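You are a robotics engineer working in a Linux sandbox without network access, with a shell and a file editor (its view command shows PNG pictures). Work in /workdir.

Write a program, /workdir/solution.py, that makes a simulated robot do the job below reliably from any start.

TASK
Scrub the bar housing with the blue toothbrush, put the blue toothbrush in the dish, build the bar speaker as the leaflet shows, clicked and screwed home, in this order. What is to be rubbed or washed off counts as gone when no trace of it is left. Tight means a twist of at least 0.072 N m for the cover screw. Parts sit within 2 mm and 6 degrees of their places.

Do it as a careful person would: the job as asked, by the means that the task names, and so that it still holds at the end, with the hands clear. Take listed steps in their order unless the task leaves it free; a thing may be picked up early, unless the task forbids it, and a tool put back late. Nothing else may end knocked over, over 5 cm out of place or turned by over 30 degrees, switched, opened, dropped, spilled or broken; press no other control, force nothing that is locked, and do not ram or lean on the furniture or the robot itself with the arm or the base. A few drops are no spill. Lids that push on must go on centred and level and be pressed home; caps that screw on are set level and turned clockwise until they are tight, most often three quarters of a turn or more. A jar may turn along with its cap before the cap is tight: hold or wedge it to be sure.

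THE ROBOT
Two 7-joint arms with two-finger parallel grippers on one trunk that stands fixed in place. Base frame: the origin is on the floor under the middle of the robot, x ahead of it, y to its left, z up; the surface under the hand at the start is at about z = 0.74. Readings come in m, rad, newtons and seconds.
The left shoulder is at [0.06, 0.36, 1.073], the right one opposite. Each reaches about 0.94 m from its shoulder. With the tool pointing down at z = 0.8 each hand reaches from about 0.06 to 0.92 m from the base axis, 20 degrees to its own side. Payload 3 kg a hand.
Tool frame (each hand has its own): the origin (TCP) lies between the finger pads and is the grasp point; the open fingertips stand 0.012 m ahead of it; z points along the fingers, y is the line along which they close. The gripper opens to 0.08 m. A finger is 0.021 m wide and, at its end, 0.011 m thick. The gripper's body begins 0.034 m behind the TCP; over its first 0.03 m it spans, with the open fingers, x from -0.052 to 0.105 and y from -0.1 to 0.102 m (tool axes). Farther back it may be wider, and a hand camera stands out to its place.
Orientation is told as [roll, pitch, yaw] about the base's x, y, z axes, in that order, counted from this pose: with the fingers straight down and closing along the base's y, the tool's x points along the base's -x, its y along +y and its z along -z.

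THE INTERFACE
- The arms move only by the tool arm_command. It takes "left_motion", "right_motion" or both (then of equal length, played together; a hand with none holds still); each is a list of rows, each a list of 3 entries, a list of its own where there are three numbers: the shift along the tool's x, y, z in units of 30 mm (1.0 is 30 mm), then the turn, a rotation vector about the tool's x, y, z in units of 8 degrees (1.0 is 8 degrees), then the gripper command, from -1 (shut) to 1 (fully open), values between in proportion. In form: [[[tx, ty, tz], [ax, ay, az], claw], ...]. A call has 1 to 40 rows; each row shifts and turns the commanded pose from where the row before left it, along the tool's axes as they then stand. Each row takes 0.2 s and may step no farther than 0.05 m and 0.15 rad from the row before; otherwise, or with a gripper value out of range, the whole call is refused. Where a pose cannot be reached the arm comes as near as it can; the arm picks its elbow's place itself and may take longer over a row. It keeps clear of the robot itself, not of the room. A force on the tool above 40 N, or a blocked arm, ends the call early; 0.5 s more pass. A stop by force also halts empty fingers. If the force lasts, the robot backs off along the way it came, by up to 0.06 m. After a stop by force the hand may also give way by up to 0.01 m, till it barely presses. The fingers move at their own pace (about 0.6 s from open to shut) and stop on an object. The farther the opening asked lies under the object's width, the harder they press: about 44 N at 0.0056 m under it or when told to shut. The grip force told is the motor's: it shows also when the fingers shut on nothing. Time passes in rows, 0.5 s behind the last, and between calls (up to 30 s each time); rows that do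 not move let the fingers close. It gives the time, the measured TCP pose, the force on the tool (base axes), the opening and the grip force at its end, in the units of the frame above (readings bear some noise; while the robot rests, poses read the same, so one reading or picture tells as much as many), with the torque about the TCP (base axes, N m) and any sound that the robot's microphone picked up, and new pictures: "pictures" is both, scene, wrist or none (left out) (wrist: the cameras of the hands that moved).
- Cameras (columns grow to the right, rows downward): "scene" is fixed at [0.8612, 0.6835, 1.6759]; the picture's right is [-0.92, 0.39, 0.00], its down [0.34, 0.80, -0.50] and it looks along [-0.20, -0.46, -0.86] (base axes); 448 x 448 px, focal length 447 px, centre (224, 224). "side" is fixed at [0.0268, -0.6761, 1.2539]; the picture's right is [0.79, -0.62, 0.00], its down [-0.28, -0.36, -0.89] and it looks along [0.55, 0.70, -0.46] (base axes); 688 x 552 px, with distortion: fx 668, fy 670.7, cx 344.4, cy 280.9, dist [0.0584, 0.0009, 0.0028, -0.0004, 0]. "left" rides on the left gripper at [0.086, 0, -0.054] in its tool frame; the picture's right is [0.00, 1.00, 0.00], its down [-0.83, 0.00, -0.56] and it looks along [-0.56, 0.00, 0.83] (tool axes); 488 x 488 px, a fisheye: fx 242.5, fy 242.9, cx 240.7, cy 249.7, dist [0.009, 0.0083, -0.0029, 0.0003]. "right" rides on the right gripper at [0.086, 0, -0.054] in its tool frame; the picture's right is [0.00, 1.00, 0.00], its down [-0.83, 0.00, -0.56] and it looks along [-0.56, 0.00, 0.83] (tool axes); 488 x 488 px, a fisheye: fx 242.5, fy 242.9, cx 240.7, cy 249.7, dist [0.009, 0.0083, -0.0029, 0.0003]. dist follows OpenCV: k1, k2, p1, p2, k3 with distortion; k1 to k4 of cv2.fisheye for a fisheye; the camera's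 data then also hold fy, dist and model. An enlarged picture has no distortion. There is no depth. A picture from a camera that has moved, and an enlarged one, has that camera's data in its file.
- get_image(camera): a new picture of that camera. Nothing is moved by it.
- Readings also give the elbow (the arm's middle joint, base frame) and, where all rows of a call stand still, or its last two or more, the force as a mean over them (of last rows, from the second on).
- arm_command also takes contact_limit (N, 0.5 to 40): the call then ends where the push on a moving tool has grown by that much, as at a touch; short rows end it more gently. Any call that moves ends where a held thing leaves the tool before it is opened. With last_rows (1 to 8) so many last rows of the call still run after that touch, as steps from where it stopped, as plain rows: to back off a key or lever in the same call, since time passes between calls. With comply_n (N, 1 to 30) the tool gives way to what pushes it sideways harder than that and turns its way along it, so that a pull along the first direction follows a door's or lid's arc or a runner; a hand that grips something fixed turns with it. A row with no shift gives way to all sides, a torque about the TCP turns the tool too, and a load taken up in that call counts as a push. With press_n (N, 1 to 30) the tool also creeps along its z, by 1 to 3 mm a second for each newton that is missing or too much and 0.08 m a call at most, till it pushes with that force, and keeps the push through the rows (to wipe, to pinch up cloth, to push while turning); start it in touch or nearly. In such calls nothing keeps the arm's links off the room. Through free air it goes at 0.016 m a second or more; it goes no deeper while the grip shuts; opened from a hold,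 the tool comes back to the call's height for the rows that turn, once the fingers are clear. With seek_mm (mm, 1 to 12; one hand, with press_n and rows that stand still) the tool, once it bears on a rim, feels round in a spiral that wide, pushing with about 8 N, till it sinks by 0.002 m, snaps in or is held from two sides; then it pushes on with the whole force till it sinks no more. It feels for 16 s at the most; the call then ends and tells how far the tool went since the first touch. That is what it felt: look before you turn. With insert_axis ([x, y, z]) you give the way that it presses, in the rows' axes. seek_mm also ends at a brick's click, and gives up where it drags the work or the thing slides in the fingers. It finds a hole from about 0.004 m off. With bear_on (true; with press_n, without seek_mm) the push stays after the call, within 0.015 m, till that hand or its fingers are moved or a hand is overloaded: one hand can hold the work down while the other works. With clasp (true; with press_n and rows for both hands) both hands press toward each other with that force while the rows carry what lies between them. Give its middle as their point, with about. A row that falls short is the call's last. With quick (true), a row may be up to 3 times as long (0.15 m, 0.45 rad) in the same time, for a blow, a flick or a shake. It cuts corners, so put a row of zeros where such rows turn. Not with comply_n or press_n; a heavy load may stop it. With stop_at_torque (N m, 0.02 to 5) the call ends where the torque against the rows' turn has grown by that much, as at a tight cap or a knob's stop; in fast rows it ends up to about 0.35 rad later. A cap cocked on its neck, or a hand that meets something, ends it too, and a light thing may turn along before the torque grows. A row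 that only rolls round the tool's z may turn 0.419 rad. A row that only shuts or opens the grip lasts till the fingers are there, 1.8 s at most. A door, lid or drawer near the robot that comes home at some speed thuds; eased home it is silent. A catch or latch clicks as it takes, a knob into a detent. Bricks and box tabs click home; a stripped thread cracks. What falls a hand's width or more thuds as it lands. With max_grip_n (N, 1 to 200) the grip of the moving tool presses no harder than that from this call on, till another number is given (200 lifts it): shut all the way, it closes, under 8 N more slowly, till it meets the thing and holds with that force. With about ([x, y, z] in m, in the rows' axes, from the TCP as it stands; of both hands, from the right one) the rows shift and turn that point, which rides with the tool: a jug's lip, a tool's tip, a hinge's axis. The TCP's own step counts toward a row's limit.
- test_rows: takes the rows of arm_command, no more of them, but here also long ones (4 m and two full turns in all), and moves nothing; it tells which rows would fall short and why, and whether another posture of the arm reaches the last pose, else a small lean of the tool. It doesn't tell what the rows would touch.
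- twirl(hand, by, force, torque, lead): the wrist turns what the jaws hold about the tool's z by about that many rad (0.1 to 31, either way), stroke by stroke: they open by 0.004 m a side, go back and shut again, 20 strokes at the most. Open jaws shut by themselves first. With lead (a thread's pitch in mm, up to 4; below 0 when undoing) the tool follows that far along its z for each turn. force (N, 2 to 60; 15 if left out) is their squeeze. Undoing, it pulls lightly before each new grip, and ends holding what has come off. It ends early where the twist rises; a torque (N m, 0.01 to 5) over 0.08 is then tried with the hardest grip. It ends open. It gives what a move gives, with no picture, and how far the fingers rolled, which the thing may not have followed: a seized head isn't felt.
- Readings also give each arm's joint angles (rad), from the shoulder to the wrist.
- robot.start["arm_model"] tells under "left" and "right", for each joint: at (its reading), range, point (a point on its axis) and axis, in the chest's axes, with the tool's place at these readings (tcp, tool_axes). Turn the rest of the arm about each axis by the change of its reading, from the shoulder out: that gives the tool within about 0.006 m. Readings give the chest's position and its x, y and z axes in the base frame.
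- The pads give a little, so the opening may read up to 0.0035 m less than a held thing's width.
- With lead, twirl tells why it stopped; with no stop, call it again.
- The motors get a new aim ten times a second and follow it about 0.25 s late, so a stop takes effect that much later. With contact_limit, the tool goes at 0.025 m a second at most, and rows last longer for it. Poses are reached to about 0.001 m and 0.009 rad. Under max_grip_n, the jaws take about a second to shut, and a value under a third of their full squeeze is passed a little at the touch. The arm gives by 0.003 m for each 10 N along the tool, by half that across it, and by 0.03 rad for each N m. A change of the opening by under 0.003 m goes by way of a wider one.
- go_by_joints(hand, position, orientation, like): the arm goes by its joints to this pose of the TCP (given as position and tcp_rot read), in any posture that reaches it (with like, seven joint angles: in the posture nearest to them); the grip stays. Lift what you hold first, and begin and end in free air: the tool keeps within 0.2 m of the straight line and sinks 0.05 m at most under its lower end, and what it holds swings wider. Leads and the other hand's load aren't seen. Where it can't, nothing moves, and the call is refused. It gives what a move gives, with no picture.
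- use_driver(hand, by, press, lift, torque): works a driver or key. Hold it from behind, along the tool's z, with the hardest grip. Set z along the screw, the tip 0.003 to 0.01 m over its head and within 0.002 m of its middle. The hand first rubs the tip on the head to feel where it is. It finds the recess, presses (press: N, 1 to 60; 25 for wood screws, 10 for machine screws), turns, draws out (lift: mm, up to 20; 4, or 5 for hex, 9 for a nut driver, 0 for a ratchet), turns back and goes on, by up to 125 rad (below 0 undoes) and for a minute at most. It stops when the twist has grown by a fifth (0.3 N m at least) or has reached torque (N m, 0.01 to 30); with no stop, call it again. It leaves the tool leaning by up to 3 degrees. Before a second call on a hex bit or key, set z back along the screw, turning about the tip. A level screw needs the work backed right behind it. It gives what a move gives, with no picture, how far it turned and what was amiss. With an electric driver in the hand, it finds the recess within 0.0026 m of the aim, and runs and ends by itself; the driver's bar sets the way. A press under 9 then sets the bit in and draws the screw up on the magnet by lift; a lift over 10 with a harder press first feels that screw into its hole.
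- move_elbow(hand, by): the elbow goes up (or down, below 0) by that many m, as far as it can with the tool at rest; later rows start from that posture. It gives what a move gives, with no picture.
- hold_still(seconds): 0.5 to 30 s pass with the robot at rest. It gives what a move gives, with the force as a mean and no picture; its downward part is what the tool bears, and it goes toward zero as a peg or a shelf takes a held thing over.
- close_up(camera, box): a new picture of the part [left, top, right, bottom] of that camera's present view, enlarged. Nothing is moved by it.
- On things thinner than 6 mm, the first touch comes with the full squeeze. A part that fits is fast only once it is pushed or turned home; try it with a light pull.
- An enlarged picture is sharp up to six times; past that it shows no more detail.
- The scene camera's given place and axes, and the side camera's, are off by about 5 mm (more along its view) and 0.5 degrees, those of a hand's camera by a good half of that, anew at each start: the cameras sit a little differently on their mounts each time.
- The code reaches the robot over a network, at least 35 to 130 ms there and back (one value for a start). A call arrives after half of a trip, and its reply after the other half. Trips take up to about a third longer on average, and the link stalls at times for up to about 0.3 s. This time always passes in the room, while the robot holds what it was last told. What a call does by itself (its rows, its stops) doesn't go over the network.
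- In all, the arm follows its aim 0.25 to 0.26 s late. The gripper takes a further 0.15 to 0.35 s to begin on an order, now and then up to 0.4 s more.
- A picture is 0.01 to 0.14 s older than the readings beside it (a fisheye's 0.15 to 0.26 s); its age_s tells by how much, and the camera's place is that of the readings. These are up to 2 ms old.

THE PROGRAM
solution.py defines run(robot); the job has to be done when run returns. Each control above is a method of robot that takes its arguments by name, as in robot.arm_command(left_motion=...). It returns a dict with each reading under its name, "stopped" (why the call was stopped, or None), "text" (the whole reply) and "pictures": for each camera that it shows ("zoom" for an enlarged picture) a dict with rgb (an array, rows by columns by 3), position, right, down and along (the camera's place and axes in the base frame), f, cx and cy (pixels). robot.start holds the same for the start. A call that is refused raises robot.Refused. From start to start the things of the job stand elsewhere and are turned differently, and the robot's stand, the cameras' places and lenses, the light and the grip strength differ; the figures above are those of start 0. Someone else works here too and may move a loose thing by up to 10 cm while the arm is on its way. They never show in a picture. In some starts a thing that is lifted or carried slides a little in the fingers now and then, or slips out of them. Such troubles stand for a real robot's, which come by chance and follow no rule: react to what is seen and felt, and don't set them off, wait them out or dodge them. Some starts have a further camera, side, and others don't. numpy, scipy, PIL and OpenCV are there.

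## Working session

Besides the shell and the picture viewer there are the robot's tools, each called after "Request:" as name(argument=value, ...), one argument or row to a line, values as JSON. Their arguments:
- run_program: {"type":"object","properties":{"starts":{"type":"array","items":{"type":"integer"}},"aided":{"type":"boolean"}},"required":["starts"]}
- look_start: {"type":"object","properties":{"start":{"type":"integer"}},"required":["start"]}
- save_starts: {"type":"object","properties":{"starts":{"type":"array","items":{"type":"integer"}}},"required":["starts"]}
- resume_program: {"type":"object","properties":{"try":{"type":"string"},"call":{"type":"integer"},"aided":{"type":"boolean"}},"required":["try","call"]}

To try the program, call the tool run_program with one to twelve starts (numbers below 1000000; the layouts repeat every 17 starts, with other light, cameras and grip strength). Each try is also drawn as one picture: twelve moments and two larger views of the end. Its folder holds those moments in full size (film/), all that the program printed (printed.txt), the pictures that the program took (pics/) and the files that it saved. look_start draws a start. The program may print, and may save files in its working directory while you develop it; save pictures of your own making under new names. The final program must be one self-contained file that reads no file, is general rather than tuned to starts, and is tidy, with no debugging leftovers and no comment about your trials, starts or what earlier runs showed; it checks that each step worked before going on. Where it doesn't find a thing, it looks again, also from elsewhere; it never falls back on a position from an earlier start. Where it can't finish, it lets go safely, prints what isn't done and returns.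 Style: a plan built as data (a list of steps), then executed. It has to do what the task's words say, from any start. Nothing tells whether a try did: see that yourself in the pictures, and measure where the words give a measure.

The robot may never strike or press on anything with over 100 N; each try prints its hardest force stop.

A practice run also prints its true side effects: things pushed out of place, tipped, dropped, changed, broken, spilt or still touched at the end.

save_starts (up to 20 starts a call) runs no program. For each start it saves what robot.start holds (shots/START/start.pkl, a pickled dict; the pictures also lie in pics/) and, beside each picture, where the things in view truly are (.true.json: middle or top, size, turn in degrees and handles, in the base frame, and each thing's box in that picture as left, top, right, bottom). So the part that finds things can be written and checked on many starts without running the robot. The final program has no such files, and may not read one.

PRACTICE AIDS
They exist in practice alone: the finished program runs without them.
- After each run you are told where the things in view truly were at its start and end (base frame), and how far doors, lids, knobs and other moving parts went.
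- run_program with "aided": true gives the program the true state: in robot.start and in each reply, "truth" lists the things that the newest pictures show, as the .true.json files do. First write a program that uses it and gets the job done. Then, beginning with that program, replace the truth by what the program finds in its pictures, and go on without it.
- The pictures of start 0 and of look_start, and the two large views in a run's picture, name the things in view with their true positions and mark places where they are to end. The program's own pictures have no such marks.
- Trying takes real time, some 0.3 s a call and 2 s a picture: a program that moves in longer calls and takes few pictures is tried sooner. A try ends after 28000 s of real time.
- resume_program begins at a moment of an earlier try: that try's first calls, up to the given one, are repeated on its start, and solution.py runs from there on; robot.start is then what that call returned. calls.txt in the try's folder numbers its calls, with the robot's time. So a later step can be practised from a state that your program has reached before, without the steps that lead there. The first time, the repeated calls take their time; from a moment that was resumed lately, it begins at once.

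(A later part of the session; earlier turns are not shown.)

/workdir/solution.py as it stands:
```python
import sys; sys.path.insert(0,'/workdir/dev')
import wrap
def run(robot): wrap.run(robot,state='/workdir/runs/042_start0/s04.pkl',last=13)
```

```bash
cd /workdir && cat src/8_job.py dev/wrap.py dev/pv.py dev/ed.py dev/lg dev/lgm
```

```text
# ---------------------------------------------------------------------------------------------------------------------
# The job

BRISTLES = np.array([0, -92, 0])  # the foremost tips, in the brush's frame
BRUSH_SLOPE = 37
STROKE = 7
DRIVER_LEANS = [(pose(), 0), *((pose(yaw=way) @ pose(roll=lean) @ pose(yaw=-way), 2 * lean)
                               for lean in (2, 4, 6) for way in range(0, 360, 45))]
IN_DISH = tuple((pose(0, y, z + 12, pitch=roll) @ pose(z=-12, yaw=turn), abs(y) / 10 + abs(roll) / 8 + z / 3 + turn / 90)
                for y, z, roll, turn in product((0, 16, -16), (2, 7, 13), (0, -12, -22, -32, 12), (0, 180)))


class Job(Bench):
    """The steps of the job. Each may be tried again after a setback, and goes on from the state that it finds."""

    def __init__(self, robot):
        super().__init__(robot)
        self.at_work = None  # the thing that the present step has begun with
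        self.stain = None

    def holding(self, kind, goals):
        """The arm that holds a thing of this kind, which is picked up first if need be."""
        for arm in (self.left, self.right):
            if arm.load and arm.load.kind is kind:
                return arm
        self.at_work = self.find(kind, self.at_work)
        return self.take(self.at_work, goals)

    def dirt(self, views, contrast):
        """The points of the housing's floor, in its frame, that are yellower than the rest by the contrast."""
        housing = self.one(HOUSING)
        grid = around((0, 0), (40, 170), 1)
        points = grid.places(FLOOR + 0.2)
        bare = Relief([Body(HOUSING, pose())], grid, 0).under(points, 3) < FLOOR + 1
        bare &= np.hypot(points[..., 0], np.abs(points[..., 1]) - 118) > 28
        placed, stained = carried(housing.pose, points[bare]), np.zeros(grid.size, np.uint8)
        for view in views:
            shown = view.shows(placed, self.bodies)
            if shown.sum() > 300:
                tint = sample(blurred(view.tint, 2), view.project(placed)[0][:, None])[:, 0]
                yellow = tint[:, 0] - tint[:, 1]
                stained[bare] |= shown & (yellow > np.quantile(yellow[shown], 0.4) + contrast)
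        return points[cv2.morphologyEx(stained, cv2.MORPH_OPEN, grid.disc(2)) > 0]

    def brush_pose(self, x, y, height):
        """The brush across the housing, head down, with its foremost bristles that high over this place."""
        return self.one(HOUSING).pose @ pose(x, y, FLOOR + height, BRUSH_SLOPE, 0, 90) @ frame(-BRISTLES)

    def rub(self, arm, x, y):
        """Rub to and fro over this place of the floor, a bout at a time, as the brush gives way in the fingers."""
        for _ in range(2):
            self.travel(arm, self.brush_pose(x, y, 30) @ inv(arm.hold))
            view = arm.picture(carried(arm.load.pose, (0, -20, 12)), 130)
            self.check_hold(arm, view)
            self.refit(self.one(HOUSING), [view])
            tool = arm.line_up(self.brush_pose(x, y, 0) @ inv(arm.hold), carried(arm.hold, BRISTLES))
            if arm.feel_down(raised(tool, 6), 5) or not arm.feel_down(raised(tool, -6), limit=2):
                raise Setback("the bristles do not find the floor")
            along = STROKE * self.one(HOUSING).pose[:3, 0]
            arm.press(2, [frame(along * way) @ arm.aim for way in (1, -1) * 9 + (0,)], STROKE + 0.1, rest=0)
            arm.rise(20)

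    def scrub(self):
        housing = self.one(HOUSING)
        if self.stain is None:
            self.stain = self.dirt(housing.views, 0.15)
        if not len(self.stain):
            self.stain = self.dirt([self.look(self.left, housing.middle + (0, y, 0), 200, lean=30) for y in (-90, 90)], 0.1)
        if not len(self.stain):
            raise Setback("no dirt is to be seen in the housing")
        y, dirt = np.median(self.stain[:, 1]), self.stain
        arm = self.holding(BRUSH, Goals(self.brush_pose(0, y, 0)[None], np.zeros(1)))
        for _ in range(4):
            for x in np.unique(np.clip(np.round(dirt[:, 0] / 20), -1, 1)) * 19:
                self.rub(arm, x, y)
            views = []
            for side in SIGNS:
                self.travel(arm, self.brush_pose(100, y + 55 * side, 70) @ inv(arm.hold))
                views.append(arm.picture(carried(housing.pose, (0, y, FLOOR)), 110))
            dirt = self.dirt(views, 0.06)
            dirt = dirt[norm(dirt[:, None] - self.stain, axis=2).min(1) < 2]
            if not len(dirt):
                return
        raise Setback("some dirt is left")

    def lay_in_dish(self):
        seat = Seat(BRUSH, DISH, (0, 0, 4), leeway=IN_DISH)
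        arm = self.holding(BRUSH, seat.goals(self.one(DISH)))
        dish = self.find(DISH)
        goal = self.hover(arm, seat, dish)
        arm.feel_down(goal @ inv(arm.hold), 4, 2)
        self.let_go(arm)

    def hover(self, arm, seat, base):
        """Hold the load just over its seat and measure both; returns the pose that it is to have."""
        goal = inv(base.pose) @ self.best_goal(arm, seat.goals(base))
        tool = base.pose @ goal @ inv(arm.hold)
        self.travel(arm, raised(tool, self.lack(arm, tool, 6, 6)))
        view = arm.picture(arm.load.pose[:3, 3], np.clip(2 * arm.load.shape.radius + 50, 90, 150))
        self.check_hold(arm, view)
        if not self.refit(base, [view]) and base.kind is DISH:
            raise Setback("the dish is no longer where it was seen")
        return base.pose @ goal

    def insert(self, arm, seat, base):
        """Bring the load into its seat and push it home."""
        for attempt in range(4):
            goal = self.hover(arm, seat, base)
            tool = arm.line_up(goal @ inv(arm.hold), arm.hold[:3, 3])
            if not arm.feel_down(raised(tool, max(self.lack(arm, tool, 1.5, 2), 2)), 3):
                arm.feel_down(raised(tool, -3 - seat.drop))
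            if seat.push:
                arm.press(seat.push, **({"seek_mm": 3} if attempt > 1 else {}))
            if (arm.load.pose - goal)[2, 3] < 1.5:
                return goal
            arm.ease()
            arm.rise(10)
        raise Setback(f"the {seat.kind.name} does not go home")

    def mount(self, seat):
        base = self.one(seat.base)
        arm = self.holding(seat.kind, seat.goals(base))
        part = arm.load
        goal = raised(self.insert(arm, seat, base), -seat.drop)
        self.let_go(arm)
        view = arm.picture(carried(goal, part.shape.middle), np.clip(2 * part.shape.radius + 50, 90, 200))
        part.pose, place = goal, inv(base.pose) @ goal
        self.refit(base, [view])
        part.pose = base.pose @ place
        fit = measure([Guess(part, (1.2, 1.2, 0.1, 0.3, 0.3, 1.5))], [view], self.without(part))
        miss = change_between(part.pose, fit.body.pose)
        if not fit.good or norm(miss[:3]) > 1.8 or norm(miss[3:]) > 5:
            raise Setback(f"the {seat.kind.name} does not sit in its place")
        part.pose = fit.body.pose
        self.mounted.append(part)

    def take_driver(self):
        tool, stand = self.one(ELECTRIC_DRIVER), self.one(TOOL_BLOCK)
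        tool.views = [self.look(self.right, tool.pose[:3, 3] + UP * 150, 230, yaw=yaw, lean=30) for yaw in (-60, 30)]
        self.refit(stand, tool.views, (2, 2, 0, 0, 0, 1))
        fit = measure([Guess(replace(tool, pose=stand.pose @ pose(0, 42, 6, yaw=yaw)), (0.7, 0.7, 0.5, 1.5, 1.5, 8),
                             stand.pose @ pose(0, 42, 6)) for yaw in (0, 90, 180, 270)], tool.views, self.without(tool))
        if not fit.good:
            raise Setback("the electric driver is not in its block")
        tool.pose = fit.body.pose
        self.take(tool, Goals(tool.pose[None], np.zeros(1)))

    def tighten(self, place):
        if not self.right.load:
            self.take_driver()
        arm, cover = self.right, self.one(COVER)
        screw = min((body for body in self.mounted if body.kind is SCREW),
                    key=lambda body: norm(body.pose[:2, 3] - carried(cover.pose, (*place, 0))[:2]))
        seat = Seat(ELECTRIC_DRIVER, SCREW, (0, 0, 13.8), leeway=[(lean @ pose(yaw=yaw), cost) for lean, cost in DRIVER_LEANS
                                                                 for yaw in range(0, 360, 45)])
        goal = self.best_goal(arm, seat.goals(screw))
        self.travel(arm, raised(goal, 8) @ inv(arm.hold))
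        view = arm.picture(goal[:3, 3], 70)
        self.check_hold(arm, view)
        self.refit(screw, [view], (1, 1, 0.1, 2, 2, 0))
        goal[:3, 3] = carried(screw.pose, seat.place)
        arm.follow([arm.line_up(raised(goal, 5) @ inv(arm.hold), arm.hold[:3, 3])], rest=1)
        arm.call("use_driver", hand=arm.name, by=125, press=10, lift=4)
        arm.aim = arm.tool
        arm.rise(15)

    def return_driver(self):
        seat = Seat(ELECTRIC_DRIVER, TOOL_BLOCK, (0, 42, 6))
        self.insert(self.right, seat, self.one(TOOL_BLOCK))
        self.let_go(self.right)

    def hands_clear(self):
        self.park(self.left)
        self.park(self.right)


def mounting(kind, base, *places, **how):
    return [(f"fit the {kind.name}", Job.mount, Seat(kind, base, place, **how)) for place in places]


PLAN = [
    ("look around", Job.look_around),
    ("scrub the housing", Job.scrub),
    ("put the toothbrush in the dish", Job.lay_in_dish),
    *mounting(BATTERY, HOUSING, (0, 56, FLOOR)),
    *mounting(GASKET, HOUSING, (0, 118, FLOOR), (0, -118, FLOOR), push=0, drop=11.5),
    *mounting(BOARD, HOUSING, (0, 0, 25.6)),
    *mounting(DRIVER, HOUSING, (0, 118, 17.7), (0, -118, 17.7)),
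    *mounting(PLUG, BOARD, (11, -8, 3), push=12),
    *mounting(CLAMP, HOUSING, (0, 118, 30.8), (0, -118, 30.8), push=6),
    *mounting(TUBE, HOUSING, (0, 181, FLOOR), (0, -181, FLOOR), push=10),
    *mounting(COVER, HOUSING, (0, 0, 30.7), push=6),
    *mounting(FOOT, COVER, (0, 181, 22.3), (0, -181, 22.3), push=12),
    *mounting(SCREW, COVER, *((*place, 2.3) for place in SCREW_PLACES), push=2),
    *(("tighten a cover screw", Job.tighten, place) for place in SCREW_PLACES),
    ("put the electric driver back", Job.return_driver),
    ("take the hands clear", Job.hands_clear),
]


def carry_out(job, name, action, *arguments):
    """Do one step of the plan, with further tries after setbacks; returns whether it is done."""
    job.at_work, job.shunned = None, []
    for _ in range(5):
        try:
            action(job, *arguments)
            return True
        except Setback as setback:
            print(f"{name}: {setback}")
    return False


def run(robot):
    job = Job(robot)
    for number, step in enumerate(PLAN):
        if not carry_out(job, *step):
            print("Not done:", "; ".join(name for name, *_ in PLAN[number:]))
            return
    print("The job is done.")
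"""development wrapper: logs, saves views and fits, pickles the state at each step for resuming"""
import sys,os,time,pickle,glob,traceback
os.environ['OMP_NUM_THREADS']='1'; os.environ['OPENBLAS_NUM_THREADS']='1'
sys.path.insert(0,'/workdir/dev')
import main
from main import *
cv2.setNumThreads(1)
np.set_printoptions(precision=1,suppress=True,linewidth=200)
KINDS={k.name:k for k in vars(main).values() if isinstance(k,Kind)}
def kind_named(n): return KINDS[n]
Kind.__reduce__=lambda k:(kind_named,(k.name,))
def _vs(v):
    d={k:x for k,x in v.__dict__.items() if k not in('tint','slopes','maps','rgb')}; d['rgb']=v.rgb.astype(np.uint8); return d
def _vset(v,d): v.__dict__.update(d); v.rgb=v.rgb.astype(np.float32); v.maps={}
View.__getstate__=_vs; View.__setstate__=_vset
Arm.__getstate__=lambda a:{k:x for k,x in a.__dict__.items() if k not in('robot','reading')}
def xyz(T): return np.r_[T[:3,3]-[0,0,TABLE],Rotation.from_matrix(T[:3,:3]).as_euler('xyz',degrees=True)]
class S: calls=0; t0=time.time(); sim=0; n=0; truth=None; f=None; depth=0; job=None
def log(*a):
    print('%4d %4.0f %4.0f'%(S.calls,S.sim,time.time()-S.t0),*a,file=S.f,flush=True)
class Spy:
    def __init__(s,r): s.r=r; s.start=r.start; s.Refused=r.Refused
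    def __getattr__(s,n):
        def f(**k):
            S.calls+=1; x=getattr(s.r,n)(**k); S.sim=x.get('time_s',S.sim)
            if x.get('truth'): S.truth=x['truth']
            h=k.get('hand') or ('left' if 'left_motion' in k else 'right' if 'right_motion' in k else None)
            extra=[l[:150] for l in x['text'].split('\n') if not l.startswith(('left_','right_','chest','time_s','stops so far')) and 'joints allow' not in l and 'changed by as much' not in l] if n!='close_up' else []
            if h: log('   .',n[:3],h[0],len(k.get(h+'_motion',[])),*['%s=%s'%(a[:5],b) for a,b in k.items() if a in('contact_limit','press_n','seek_mm')],np.array(x[h+'_position'])*1000-[0,0,740],np.degrees(x[h+'_tcp_rot']),'F',np.array(x[h+'_force']),'o%.1f'%(x[h+'_opening']*1000),'TOUCH' if 'as much' in (x['stopped'] or '') else '',*extra)
            elif extra: log('   .',n,*extra)
            return x
        return f
def patch(owner,name,after=None,before=None):
    old=getattr(owner,name)
    def new(*a,**k):
        if before: before(*a,**k)
        r=old(*a,**k)
        if after: after(r,*a,**k)
        return r
    setattr(owner,name,new)
def saved(v,arm,*a,**k):
    S.n+=1; v.name='v%03d'%S.n; v.truth=S.truth; pickle.dump(v,open('v/%s.pkl'%v.name,'wb')); log('  pic',v.name,arm.name)
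def fitted(f,guesses,views,others,*a,**k):
    if S.depth: return
    names=[v.name for v in views]
    log('  fit',f.body.kind.name,xyz(f.body.pose),'d',change_between(guesses[0].body.pose,f.body.pose),'e%.2f c%.2f o%.2f n%d'%(f.edges,f.colour,f.odds,f.seen),'' if f.good else 'BAD',*names[-3:])
    pickle.dump(([replace(g,body=replace(g.body,views=())) for g in guesses],names,[replace(b,views=()) for b in others],replace(f,body=replace(f.body,views=()))),open('v/f%04d_%s_%s.pkl'%(S.calls,names[-1] if names else '',f.body.kind.name.replace(' ','_')),'wb'))
def searching(*a,**k): S.depth+=1
def searched(fs,kind,views,area,others,*a,**k):
    S.depth-=1; log('  search',kind.name,*['| %s e%.2f c%.2f q%.2f'%(xyz(f.body.pose),f.edges,f.colour,f.quality) for f in fs[:6]],views[-1].name)
    if fs and len(views)==1: pickle.dump(([],[views[0].name],[replace(b,views=()) for b in others],replace(fs[0],body=replace(fs[0].body,views=()))),open('v/f%04d_%s_%s.pkl'%(S.calls,views[0].name,kind.name.replace(' ','_')),'wb'))
def grasped(g,arm,body,*a,**k):
    log('  grasp',body.kind.name,arm.name,*(['none'] if g is None else [xyz(raised(g.approach@DOWN,TABLE)),'open %.0f cost %.1f'%(g.opening,g.cost)]))
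def install():
    os.makedirs('v',exist_ok=True); S.f=open('log.txt','w')
    patch(Arm,'picture',saved); patch(main,'measure',fitted); patch(main,'search',searched,searching); patch(main,'best_grasp',grasped)
    patch(Bench,'calibrate',lambda r,b,arm:log('  calib',arm.name,np.round(change_between(np.eye(4),inv(MOUNT)@arm.eye.mount),2).tolist(),xyz(b.mounted[0].pose)))
    patch(Job,'dirt',lambda r,*a:log('  dirt',len(r),*([r.min(0),r.max(0)] if len(r) else [])))
    patch(Setback,'__init__',lambda r,e,*a:log('SETBACK',*a))
def run(robot,state=None,first=0,last=999,steps=None,go_on=False):
    install(); spy=Spy(robot)
    if state:
        job,first,S.calls,S.n=pickle.load(open(state,'rb')); r=spy.hold_still(seconds=.5)
        for a in (job.left,job.right): a.robot,a.reading=spy,r; a.aim=a.tool
        for f in glob.glob(os.path.dirname(state)+'/v/v*.pkl'):
            if int(f[-7:-4])<=S.n: os.symlink(os.path.realpath(f),'v/'+os.path.basename(f))
    else: job=Job(spy)
    S.job=job
    for number,step in enumerate(PLAN):
        if number<first or number>last or (steps and number not in steps): continue
        pickle.dump((job,number,S.calls,S.n),open('s%02d.pkl'%number,'wb')); log('STEP',number,step[0])
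        try: ok=carry_out(job,*step)
        except Exception: log(traceback.format_exc()); print(traceback.format_exc()[-600:]); ok=False
        if not ok:
            print('FAILED at',number,step[0])
            if job.left.load or job.right.load or number==0 or not go_on: break
    else: pickle.dump((job,min(last+1,number+1),S.calls,S.n),open('s%02d.pkl'%min(last+1,number+1),'wb'))
    print('calls',S.calls,'sim',S.sim,'real %.0f'%(time.time()-S.t0))
"""pv.py RUN name... : views (vNNN) with all fits made on them"""
import sys; sys.path.insert(0,'/workdir/dev')
import wrap; from wrap import *
import vt
d=glob.glob('/workdir/runs/%s*'%sys.argv[1])[0]; ims=[]; px=int(os.environ.get('PX',480)); crop=float(os.environ.get('CROP',0)) or None
for n in sys.argv[2:]:
    n='v%03d'%int(n); v=pickle.load(open(f'{d}/v/{n}.pkl','rb'))
    fits=[pickle.load(open(f,'rb')) for f in sorted(glob.glob(f'{d}/v/f*_{n}_*.pkl'))] if not os.environ.get('RAW') else []
    if os.environ.get('K'): fits=[f for f in fits if os.environ['K'] in f[3].body.kind.name]
    ims.append(vt.draw(v,[f[3].body for f in fits],fits[-1][2] if len(fits)==1 else [],px=px,crop=crop if fits else None,spacing=int(os.environ.get('SP',8))))
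vt.sheet(ims,int(os.environ.get('NC',4)))
def sub(f,a,b,n=1):
    import glob
    f=glob.glob('/workdir/src/%s*'%f)[0]; s=open(f).read(); assert s.count(a)==n,(f,a,s.count(a)); open(f,'w').write(s.replace(a,b))
#!/bin/bash
# lg RUN [from-step [to-step]] : log without the move lines ; lgm with
f=$(ls -d /workdir/runs/$1*)/log.txt
awk -v a=${2:-0} -v b=${3:-99} '/ STEP /{s=$5} s>=a && s<=b' $f | grep -v "   \. " | grep -v "  pic " | cut -c1-${W:-210}
#!/bin/bash
f=$(ls -d /workdir/runs/$1*)/log.txt
awk -v a=${2:-0} -v b=${3:-99} '/ STEP /{s=$5} s>=a && s<=b' $f | tr -s ' ' | cut -c1-${W:-210}
```

```bash
cd /workdir && dev/go 043 14 "last=26,go_on=True" && cat solution.py && ls runs | tail -5
```

```text
043_start0 call 428
import sys; sys.path.insert(0,'/workdir/dev')
import wrap
def run(robot): wrap.run(robot,state='/workdir/runs/043_start0/s14.pkl',last=26,go_on=True)
039_start0
040_start0
041_start0
042_start0
043_start0
```

Request:
resume_program(
  try="043_start0",
  call=428,
  aided=true,
)

```text
start 0: the program ran to its end; ended at 1093 s after 226 calls; force stops 0; side effects: bar screw3 is still touched; picture: runs/044_start0/film.png
truly, at the start (base frame, m): blue toothbrush middle [0.76, 0.229, 0.758], turned -90.0 degrees; bar housing middle [0.515, 0.07, 0.764], turned -90.0 degrees; bar dish top [0.775, -0.015, 0.744], turned -90.0 degrees; bar cover middle [0.659, 0.106, 0.754], turned -90.0 degrees; driver gasket middle [0.484, 0.463, 0.752], turned -92.0 degrees; bar driver middle [0.666, 0.408, 0.753], turned 30.0 degrees; bass tube middle [0.628, 0.512, 0.755], turned -124.0 degrees; driver gasket middle [0.48, 0.369, 0.752], turned -90.0 degrees; bar driver middle [0.724, 0.572, 0.753], turned 50.0 degrees; bass tube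 middle [0.783, 0.385, 0.755], turned 30.0 degrees; bar battery middle [0.553, -0.242, 0.749], turned -18.0 degrees; main board middle [0.446, -0.249, 0.754], turned 166.0 degrees; driver clamp middle [0.423, 0.151, 0.751], turned -94.0 degrees; rubber foot middle [0.526, -0.362, 0.747], turned -3.0 degrees; driver clamp middle [0.887, 0.376, 0.751], turned -130.0 degrees; rubber foot middle [0.481, -0.375, 0.747], turned -113.0 degrees
truly, at the end (base frame, m): blue toothbrush middle [0.76, 0.229, 0.758], turned -90.0 degrees; bar housing middle [0.514, 0.071, 0.764], turned -90.0 degrees; bar dish top [0.775, -0.015, 0.744], turned -90.0 degrees; bar cover middle [0.514, 0.072, 0.785], turned -90.0 degrees; driver gasket middle [0.514, 0.19, 0.755], turned -121.0 degrees; bar driver middle [0.514, -0.046, 0.771], turned -88.0 degrees; bass tube middle [0.628, 0.512, 0.755], turned -124.0 degrees; driver gasket middle [0.514, -0.046, 0.755], turned -135.0 degrees; bar driver middle [0.514, 0.19, 0.771], turned 92.0 degrees; bass tube middle [0.783, 0.385, 0.755], turned 30.0 degrees; bar battery middle [0.514, 0.128, 0.762], turned 90.0 degrees; main board middle [0.514, 0.072, 0.773], turned -90.0 degrees; driver clamp middle [0.422, 0.15, 0.751], turned -95.0 degrees; rubber foot middle [0.514, -0.109, 0.801], turned 27.0 degrees; driver clamp middle [0.515, 0.18, 0.782], turned -81.0 degrees; rubber foot middle [0.514, 0.253, 0.802], turned -51.0 degrees
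fit the screw: the screw cannot be set down as it is held
fit the screw: the screw cannot be set down as it is held
fit the screw: the screw cannot be set down as it is held
fit the screw: the screw cannot be set down as it is held
fit the screw: the screw cannot be set down as it is held
FAILED at 20 fit the screw
calls 654 sim 1092.9 real 1334
```

```bash
cd /workdir && dev/lg 044 | cut -c1-190
```

```text
 429  733  734 STEP 14 fit the cover
 432  739  742   search cover | [659.1 106.1   0.    0.   -0.   -0.4] e0.68 c0.87 q0.61 v073
 432  739  742   grasp cover left [  0.    0.   24.3   0.   -0.  -90. ] open 66 cost 0.2
 436  748  751   fit cover [658.8 105.5   0.3  -0.   -0.   -0.4] d [-0.3 -0.6  0.3 -0.   0.   0. ] e0.64 c0.90 o1.00 n7486  v073 v074
 444  761  767   fit cover [514.7  71.9  59.1  -0.2  -0.1  -0.3] d [ 0.3  0.  -0.1 -0.2 -0.3 -0. ] e0.73 c0.83 o1.00 n1986  v075
 444  761  767   fit housing [515.4  71.5  -0.    0.   -0.   -0.2] d [0. 0. 0. 0. 0. 0.] e0.00 c0.00 o1.00 n0 BAD v075
 455  776  798   fit cover [514.9  71.9  59.    0.5   0.2  -0.4] d [ 0.   0.1  0.   0.3 -0.   0. ] e0.74 c0.88 o1.00 n1999  v076
 455  776  799   fit housing [515.4  71.5  -0.    0.   -0.   -0.2] d [0. 0. 0. 0. 0. 0.] e0.00 c0.00 o1.00 n0 BAD v076
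 466  792  829   fit cover [515.8  71.3  58.9   0.5  -0.   -0.4] d [ 0.   0.2  0.1  0.3 -0.1 -0. ] e0.73 c0.86 o1.00 n2209  v077
 466  792  829   fit housing [515.4  71.5  -0.    0.   -0.   -0.2] d [0. 0. 0. 0. 0. 0.] e0.00 c0.00 o1.00 n0 BAD v077
 476  813  889   fit housing [515.4  71.5  -0.    0.   -0.   -0.2] d [0. 0. 0. 0. 0. 0.] e0.00 c0.00 o1.00 n0 BAD v078
 476  813  889   fit cover [516.7  71.6  30.9  -0.2  -0.   -0.1] d [ 1.3  0.2  0.2 -0.2 -0.   0. ] e0.61 c1.00 o1.00 n3685  v078
 476  813  889 STEP 15 fit the rubber foot
 480  822  900   search rubber foot | [ 480.5 -374.5   -0.     0.    -0.    -0. ] e0.50 c0.74 q0.41 v079
 480  822  901   grasp rubber foot right [ -0.   0.  19.  -0.  -0. -45.] open 28 cost 0.2
 484  832  909   fit rubber foot [ 480.9 -374.2    0.    -0.    -0.     0. ] d [ 0.4  0.4  0.  -0.  -0.  -0. ] e0.51 c0.82 o1.00 n1519  v079 v080
 492  845  925   fit rubber foot [517.  252.   65.    2.5   3.5  59.9] d [ 0.7  0.   1.2 -1.6  3.9 -0. ] e0.60 c0.69 o0.85 n337  v081
 492  845  925   fit cover [517.2  71.7  30.9  -0.2  -0.   -0.2] d [ 0.5  0.1  0.   0.   0.  -0.1] e0.60 c1.00 o1.00 n1859  v081
 502  857  959   fit cover [517.2  71.3  30.9  -0.2  -0.   -0.1] d [ 0.  -0.4  0.   0.  -0.   0.1] e0.61 c1.00 o1.00 n1892  v082
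 502  857  959   fit rubber foot [517.9 252.8  52.7  -0.1   0.2  59.8] d [ 0.3  0.4 -0.  -0.   0.  -0.1] e0.56 c0.94 o1.00 n441  v082
 502  857  959 STEP 16 fit the rubber foot
 505  864  967   search rubber foot | [ 526.4 -362.2    0.     0.    -0.     0. ] e0.50 c0.95 q0.48 v083
 505  864  968   grasp rubber foot right [ -0.   0.  19.  -0.  -0. -45.] open 28 cost 0.2
 509  873  976   fit rubber foot [ 526.3 -361.1    0.    -0.    -0.     0. ] d [-0.1  1.1  0.  -0.  -0.  -0. ] e0.50 c0.91 o1.00 n1519  v083 v084
 517  885  989   fit rubber foot [ 518.  -109.2   65.2    2.8    2.8   29.7] d [ 0.4 -0.   0.7  1.2  3.8 -0.1] e0.62 c0.75 o0.85 n337  v085
 517  885  989   fit cover [517.6  71.6  30.9  -0.2  -0.   -0.3] d [ 0.4  0.2 -0.   0.   0.  -0.1] e0.71 c0.96 o1.00 n1643  v085
 527  896 1024   fit cover [516.7  71.6  30.9  -0.2  -0.   -0.5] d [-0.9  0.1 -0.   0.   0.  -0.3] e0.75 c0.94 o1.00 n1901  v086
 527  896 1024   fit rubber foot [ 514.6 -109.2   53.7   -0.2    0.    29.5] d [-0.5  0.1 -0.   0.  -0.   0. ] e0.64 c0.94 o1.00 n460  v086
 527  896 1024 STEP 17 fit the screw
 530  901 1029   search screw | [ 530.1 -409.1    0.    -0.     0.    -0. ] e0.75 c0.79 q0.64 v087
 530  901 1030   grasp screw right [ -2.5   2.5  20.8  -0.   -0.  -45. ] open 19 cost 0.8
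 534  910 1039   fit screw [ 530.2 -409.8   -0.     0.    -0.    -0. ] d [ 0.1 -0.7 -0.   0.  -0.  -0. ] e0.66 c0.71 o1.00 n1227  v087 v088
 542  922 1054   fit screw [ 476.8 -109.2   56.1   -1.2   -0.3   44.8] d [ 0.8  0.   0.1 -0.  -0.8  0. ] e0.82 c0.69 o1.00 n311  v089
 542  922 1054   fit cover [516.7  71.3  30.9  -0.2  -0.   -0.6] d [-0.  -0.4 -0.   0.   0.  -0.1] e0.54 c0.88 o1.00 n1832  v089
 553  936 1079   fit screw [ 476.4 -110.3   55.4   -0.2    0.1   44. ] d [ 0.1  0.   0.  -0.  -0.3  0. ] e0.82 c0.71 o1.00 n311  v090
 553  936 1079   fit cover [517.   71.5  30.9  -0.2  -0.   -0.5] d [ 0.3  0.3 -0.   0.   0.   0. ] e0.55 c0.88 o1.00 n1799  v090
 562  947 1099   fit cover [516.1  71.7  30.9  -0.2  -0.   -0.6] d [-0.9  0.1 -0.   0.  -0.  -0.1] e0.64 c0.83 o1.00 n1925  v091
 562  947 1099   fit screw [ 475.6 -109.6   33.7   -0.1    0.1   44.4] d [-0.1 -0.6 -0.   0.   0.   0. ] e0.72 c0.81 o1.00 n312  v091
 562  947 1099 STEP 18 fit the screw
 565  952 1105   search screw | [ 519.8 -315.8    0.    -0.     0.    -0. ] e0.79 c0.89 q0.73 v092
 565  952 1105   grasp screw right [ -3.    1.8  20.8  -0.    0.  -30. ] open 19 cost 0.9
 569  959 1112   fit screw [ 520.6 -316.2    0.    -0.    -0.     0. ] d [ 0.8 -0.4  0.  -0.  -0.   0. ] e0.67 c0.75 o1.00 n1237  v092 v093
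 577  972 1128   fit screw [479.3 253.8  55.4  -0.1  -0.6  29.6] d [ 0.7  0.1  0.1  0.2 -0.8  0. ] e0.82 c0.72 o1.00 n326  v094
 577  972 1129   fit cover [513.8  71.   30.9  -0.2  -0.   -0.6] d [-2.3 -0.7  0.   0.  -0.   0. ] e0.36 c0.99 o1.00 n1835  v094
 587  984 1150   fit cover [514.4  70.7  30.9  -0.2  -0.   -0.8] d [ 0.6 -0.3  0.   0.   0.  -0.1] e0.48 c0.99 o1.00 n1496  v095
 587  984 1150   fit screw [477.  251.7  32.6  -0.2   0.   29.2] d [-1.3 -0.5 -0.   0.  -0.   0. ] e0.75 c0.79 o1.00 n322  v095
 587  984 1150 STEP 19 fit the screw
 590  990 1157   search screw | [ 509.6 -208.8    0.     0.     0.     0. ] e0.81 c0.90 q0.76 v096
 590  990 1158   grasp screw right [ 2.5  2.5 20.8  0.   0.  45. ] open 19 cost 3.4
 594  998 1165   fit screw [ 509.7 -208.7    0.1   -0.    -0.     0. ] d [ 0.1  0.   0.1 -0.  -0.   0. ] e0.75 c0.82 o1.00 n1266  v096 v097
 603 1010 1182   fit screw [ 551.1 -112.1   56.9   -0.1   -0.1  -46. ] d [ 1.1  0.   0.   0.  -0.4 -0. ] e0.78 c0.86 o1.00 n321  v098
 603 1010 1182   fit cover [515.6  70.9  30.9  -0.2  -0.   -0.4] d [ 1.2  0.2  0.  -0.  -0.   0.4] e0.83 c1.00 o1.00 n783  v098
 613 1023 1208   fit screw [ 553.4 -110.2   56.    -0.5    0.1  -45.4] d [ 0.1 -0.  -0.  -0.  -0.   0. ] e0.80 c0.82 o1.00 n322  v099
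 613 1023 1208   fit cover [515.3  71.1  30.9  -0.2  -0.   -0.4] d [-0.3  0.2 -0.   0.   0.   0. ] e0.83 c1.00 o1.00 n756  v099
 623 1036 1232   fit screw [ 553.1 -110.3   55.6    0.2   -0.2  -45.4] d [ 0.  0. -0. -0. -0.  0.] e0.80 c0.84 o1.00 n322  v100
 623 1036 1232   fit cover [515.1  71.2  30.9  -0.2  -0.   -0.3] d [-0.2  0.1 -0.   0.   0.   0. ] e0.83 c1.00 o1.00 n780  v100
 632 1049 1267   fit cover [514.6  72.1  30.9  -0.2  -0.   -0.3] d [-0.5  0.9 -0.   0.   0.   0.1] e0.76 c1.00 o1.00 n918  v101
 632 1049 1267   fit screw [ 551.5 -109.7   33.8   -0.1   -0.1  -45.2] d [-0.7 -0.6 -0.   0.  -0.   0. ] e0.65 c0.91 o1.00 n161  v101
 632 1049 1267 STEP 20 fit the screw
 635 1054 1274   search screw | [ 671.5 -128.9    0.    -0.    -0.     0. ] e0.87 c0.86 q0.78 v102
 635 1054 1281   grasp screw right [  1.3  -2.3  23.6   0.  -20.  -60. ] open 19 cost 11.7
 639 1072 1294   fit screw [ 671.5 -129.     0.2   -0.     0.    -0. ] d [-0.  -0.1  0.2 -0.   0.  -0. ] e0.76 c0.70 o1.00 n1230  v102 v103
 648 1085 1312   fit screw [553.2 252.7  51.6  10.7   4.7  60.1] d [-1.1  0.7  8.   1.5 11.5  0.1] e0.51 c0.70 o0.85 n335  v104
 648 1085 1312   fit cover [514.4  72.2  30.9  -0.2  -0.   -0.2] d [-0.2  0.1  0.   0.  -0.   0.1] e0.60 c0.98 o1.00 n984  v104
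 654 1093 1333 SETBACK the screw cannot be set down as it is held
 654 1093 1334 SETBACK the screw cannot be set down as it is held
 654 1093 1334 SETBACK the screw cannot be set down as it is held
 654 1093 1334 SETBACK the screw cannot be set down as it is held
 654 1093 1334 SETBACK the screw cannot be set down as it is held
```

View /workdir/runs/044_start0/film.png

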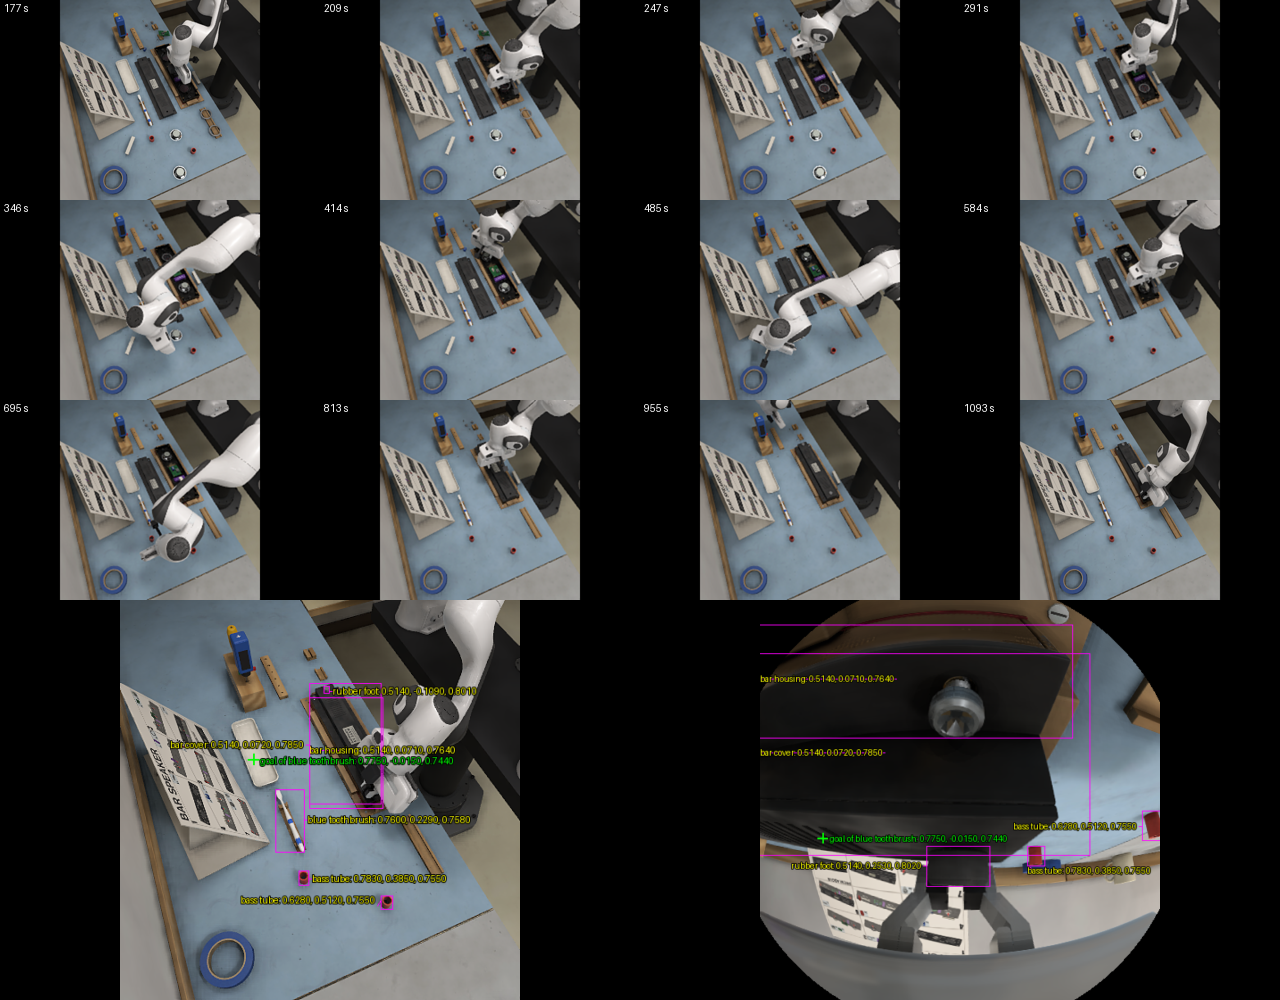

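```bash
cd /workdir && W=170 dev/lgm 044 14 15
```

```text
 429 733 734 STEP 14 fit the cover
 430 737 738 . arm l 18 [699.7 145.1 353.7] [ 0.3 24. 45.3] F [-0.4 -0.1 -0.1] o25.2 
 432 739 740 pic v073 left
 432 739 742 search cover | [659.1 106.1 0. 0. -0. -0.4] e0.68 c0.87 q0.61 v073
 432 739 742 grasp cover left [ 0. 0. 24.3 0. -0. -90. ] open 66 cost 0.2
 433 742 744 . arm l 1 [699.7 144.9 353.9] [ 0.3 23.9 45.2] F [-0.4 0.1 -0.3] o65.0 
 434 746 748 . arm l 18 [656.4 106.5 63.7] [ -0.2 0.1 -90.4] F [0.6 0.6 0.3] o65.0 
 436 748 750 pic v074 left
 436 748 751 fit cover [658.8 105.5 0.3 -0. -0. -0.4] d [-0.3 -0.6 0.3 -0. 0. 0. ] e0.64 c0.90 o1.00 n7486 v073 v074
 437 750 753 . arm l 1 [659.2 106.9 55.3] [ -0.3 0.1 -90.3] F [0.5 0.1 0.5] o65.0 
 438 752 754 . arm l 7 conta=4 [659.1 105.7 25. ] [ -0.3 0.2 -90.3] F [-0.2 0.6 -0.4] o65.0 
 439 754 756 . arm l 1 [659.6 105.5 25.4] [ -0.3 0.2 -90.4] F [-0.8 -0.4 0.9] o55.7 
 441 758 763 . arm l 9 [518.2 70.4 94.4] [ -0.3 0.1 -90.3] F [ 0.6 0.3 -2.1] o55.6 
 442 759 764 . arm l 3 conta=6 [514.3 72. 83.7] [ -0.3 0.2 -90.3] F [-1. -0.7 -1.6] o55.6 
 444 761 767 pic v075 left
 444 761 767 fit cover [514.7 71.9 59.1 -0.2 -0.1 -0.3] d [ 0.3 0. -0.1 -0.2 -0.3 -0. ] e0.73 c0.83 o1.00 n1986 v075
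 444 761 767 fit housing [515.4 71.5 -0. 0. -0. -0.2] d [0. 0. 0. 0. 0. 0.] e0.00 c0.00 o1.00 n0 BAD v075
 445 762 769 . arm l 2 [515.1 70.8 83.9] [ -0.5 0.6 -89.9] F [-0.1 -0.4 -1.6] o55.6 
 446 764 772 . arm l 2 conta=3 [514.3 71.4 79. ] [ -0.5 0.6 -89.9] F [ 0.1 0.1 -1.1] o55.6 
 447 767 777 . arm l 14 conta=3 [515. 72.1 59.2] [ -0.5 0.6 -89.9] F [ 0.3 -0.5 -0.1] o55.6 TOUCH
 448 769 783 . arm l 8 press=6 [514.7 71.5 58.3] [ -0.3 0.6 -89.8] F [-0.6 -1.4 3.2] o55.8 
 450 771 789 . arm l 1 [514.5 71.5 58.2] [ -0.3 0.5 -89.9] F [-0.8 0.1 2.7] o55.8 
 451 772 790 . arm l 1 [515.1 71.7 67. ] [ -0.6 0.6 -89.9] F [-0.1 -0.7 -1.2] o55.8 
 452 774 794 . arm l 5 [514.8 71.6 93.1] [ -0.6 0.6 -90.4] F [ 1.3 0.4 -1. ] o55.8 
 453 775 795 . arm l 2 conta=6 [514.8 71.7 84.2] [ -0.5 0.6 -90.4] F [ 0.5 -0.9 -1.6] o55.8 
 455 776 798 pic v076 left
 455 776 798 fit cover [514.9 71.9 59. 0.5 0.2 -0.4] d [ 0. 0.1 0. 0.3 -0. 0. ] e0.74 c0.88 o1.00 n1999 v076
 455 776 799 fit housing [515.4 71.5 -0. 0. -0. -0.2] d [0. 0. 0. 0. 0. 0.] e0.00 c0.00 o1.00 n0 BAD v076
 456 778 800 . arm l 2 [515.4 70.9 83.1] [ -0.7 0.1 -90.4] F [-0.2 -0.4 -0.7] o55.8 
 457 779 802 . arm l 2 conta=3 [515.7 71.3 79.8] [ -0.7 0.1 -90.4] F [ 0.1 -0.3 -1.2] o55.8 
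 458 782 808 . arm l 14 conta=3 [515.2 72.5 58.6] [ -0.7 0.4 -90.3] F [-0.2 0.1 -1.1] o55.8 TOUCH
 459 785 814 . arm l 8 press=6 [515.7 71.9 58.2] [ -0.3 0.4 -90.3] F [-2.1 1.6 5.6] o55.4 
 461 786 819 . arm l 1 [515. 73. 58.2] [ -0.4 0.3 -90.4] F [-1.6 0.6 1.7] o55.6 
 462 787 821 . arm l 1 [515.4 71.8 66.7] [ -0.4 0.3 -90.4] F [ 0.7 1.2 -1.5] o55.6 
 463 790 824 . arm l 5 [514.5 71.3 94.4] [ -0.4 0.3 -90.4] F [ 0.2 -0.2 -1.1] o55.6 
 464 791 826 . arm l 3 conta=6 [515.7 71. 83.2] [ -0.4 0.3 -90.4] F [-0.1 -0.7 -0.5] o55.6 
 466 792 829 pic v077 left
 466 792 829 fit cover [515.8 71.3 58.9 0.5 -0. -0.4] d [ 0. 0.2 0.1 0.3 -0.1 -0. ] e0.73 c0.86 o1.00 n2209 v077
 466 792 829 fit housing [515.4 71.5 -0. 0. -0. -0.2] d [0. 0. 0. 0. 0. 0.] e0.00 c0.00 o1.00 n0 BAD v077
 467 794 831 . arm l 2 [514.9 71.8 83.1] [ -0.6 -0.2 -89.9] F [-0.6 0.5 -2. ] o55.6 
 468 795 833 . arm l 2 conta=3 [515. 71.8 79.6] [ -0.6 -0.2 -89.9] F [ 0.4 0.2 -0.6] o55.6 
 469 798 838 . arm l 14 conta=3 [514.7 72.3 59.2] [ -0.6 0. -89.9] F [ 0.9 0.1 -0.3] o55.6 TOUCH
 470 807 876 . arm l 8 press=6 seek_=3 [516.7 71.9 55.6] [ -0.2 -0.5 -90.2] F [-0.7 0.8 1.8] o55.6 the left tool went since the first touch: [0.0018, -0.0002, -0.0024] st
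 472 809 882 . arm l 1 [516.6 71.9 55.7] [ -0.2 -0.6 -90.2] F [-1.7 1.1 1. ] o56.0 
 473 811 885 . arm l 1 [516.5 71.9 55.7] [ -0.2 -0.5 -90.2] F [ 0.1 0.5 -0.1] o59.6 
 474 812 886 . arm l 1 [517. 71.9 90.1] [ -0.2 -0.5 -90.2] F [ 0.2 0.3 -0.9] o59.6 
 476 813 889 pic v078 left
 476 813 889 fit housing [515.4 71.5 -0. 0. -0. -0.2] d [0. 0. 0. 0. 0. 0.] e0.00 c0.00 o1.00 n0 BAD v078
 476 813 889 fit cover [516.7 71.6 30.9 -0.2 -0. -0.1] d [ 1.3 0.2 0.2 -0.2 -0. 0. ] e0.61 c1.00 o1.00 n3685 v078
 476 813 889 STEP 15 fit the rubber foot
 477 818 893 . arm l 19 [352.7 648.1 316.3] [0. 0.3 0. ] F [ 1. 0.5 -0.4] o59.6 
 478 820 895 . arm r 10 [ 535.6 -372.9 91.7] [ 0. 24.1 0. ] F [ 0.8 0.4 -0.1] o23.8 
 480 822 898 pic v079 right
 480 822 900 search rubber foot | [ 480.5 -374.5 -0. 0. -0. -0. ] e0.50 c0.74 q0.41 v079
 480 822 901 grasp rubber foot right [ -0. 0. 19. -0. -0. -45.] open 28 cost 0.2
 481 827 904 . arm r 1 [ 535.8 -373.2 91.9] [ 0. 24. -0.1] F [ 1.1 0.3 -0.3] o27.6 
 482 830 907 . arm r 13 [ 482.2 -376.6 59.7] [ -0.2 0.2 -45. ] F [-0.1 -0.4 -0.2] o27.6 
 484 832 909 pic v080 right
 484 832 909 fit rubber foot [ 480.9 -374.2 0. -0. -0. 0. ] d [ 0.4 0.4 0. -0. -0. -0. ] e0.51 c0.82 o1.00 n1519 v079 v080
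 485 833 910 . arm r 1 [ 480.1 -374.1 49. ] [ -0.2 0.2 -45. ] F [ 0. 0.2 -0.6] o27.6 
 486 835 912 . arm r 7 conta=4 [ 481.1 -373.9 19.1] [ -0.3 0.2 -45. ] F [0.7 0.2 0.8] o27.6 
 487 836 913 . arm r 1 [ 481.1 -373.8 19.1] [ -0.1 -0.3 -45. ] F [-0.7 0.4 0.1] o16.0 
 489 842 920 . arm r 23 [519.6 252.6 91.3] [-0.2 0.3 14.9] F [ 0.9 -0.3 0.5] o16.0 
 490 843 922 . arm r 2 conta=6 [516. 251.9 82.7] [-0.2 0.3 14.8] F [ 0. -0.4 -0.5] o16.0 
 492 845 925 pic v081 right
 492 845 925 fit rubber foot [517. 252. 65. 2.5 3.5 59.9] d [ 0.7 0. 1.2 -1.6 3.9 -0. ] e0.60 c0.69 o0.85 n337 v081
 492 845 925 fit cover [517.2 71.7 30.9 -0.2 -0. -0.2] d [ 0.5 0.1 0. 0. 0. -0.1] e0.60 c1.00 o1.00 n1859 v081
 493 846 926 . arm r 2 [515. 251.9 83.7] [ 0.4 -4.1 14.8] F [ 0. -0.6 -0.2] o16.0 
 494 847 927 . arm r 2 conta=3 [515. 252.4 77.6] [ 0.4 -4.1 14.8] F [-0.1 0.3 0.2] o16.0 
 495 849 932 . arm r 6 conta=3 [515.1 252.4 71.6] [ 0.4 -4. 14.7] F [0.5 0.2 1.9] o16.0 TOUCH heard: snap
 496 851 940 . arm r 8 press=12 [515.2 252.5 71.4] [ 0.4 -4. 14.7] F [-2.8 -5.1 12. ] o16.0 
 498 853 948 . arm r 1 [515.4 252.4 71.4] [ 0.3 -4.2 14.8] F [ 0.1 -0.8 5.1] o16.1 heard: pop
 499 855 954 . arm r 1 [515.2 252.4 71.5] [ 0.4 -4.1 14.8] F [ 1.2 -0.1 0.5] o20.2 
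 500 856 956 . arm r 1 [513.6 249.3 101.9] [ 0.4 -4.1 14.8] F [-0.4 0.3 -0.1] o20.2 
 502 857 959 pic v082 right
 502 857 959 fit cover [517.2 71.3 30.9 -0.2 -0. -0.1] d [ 0. -0.4 0. 0. -0. 0.1] e0.61 c1.00 o1.00 n1892 v082
 502 857 959 fit rubber foot [517.9 252.8 52.7 -0.1 0.2 59.8] d [ 0.3 0.4 -0. -0. 0. -0.1] e0.56 c0.94 o1.00 n441 v082
```

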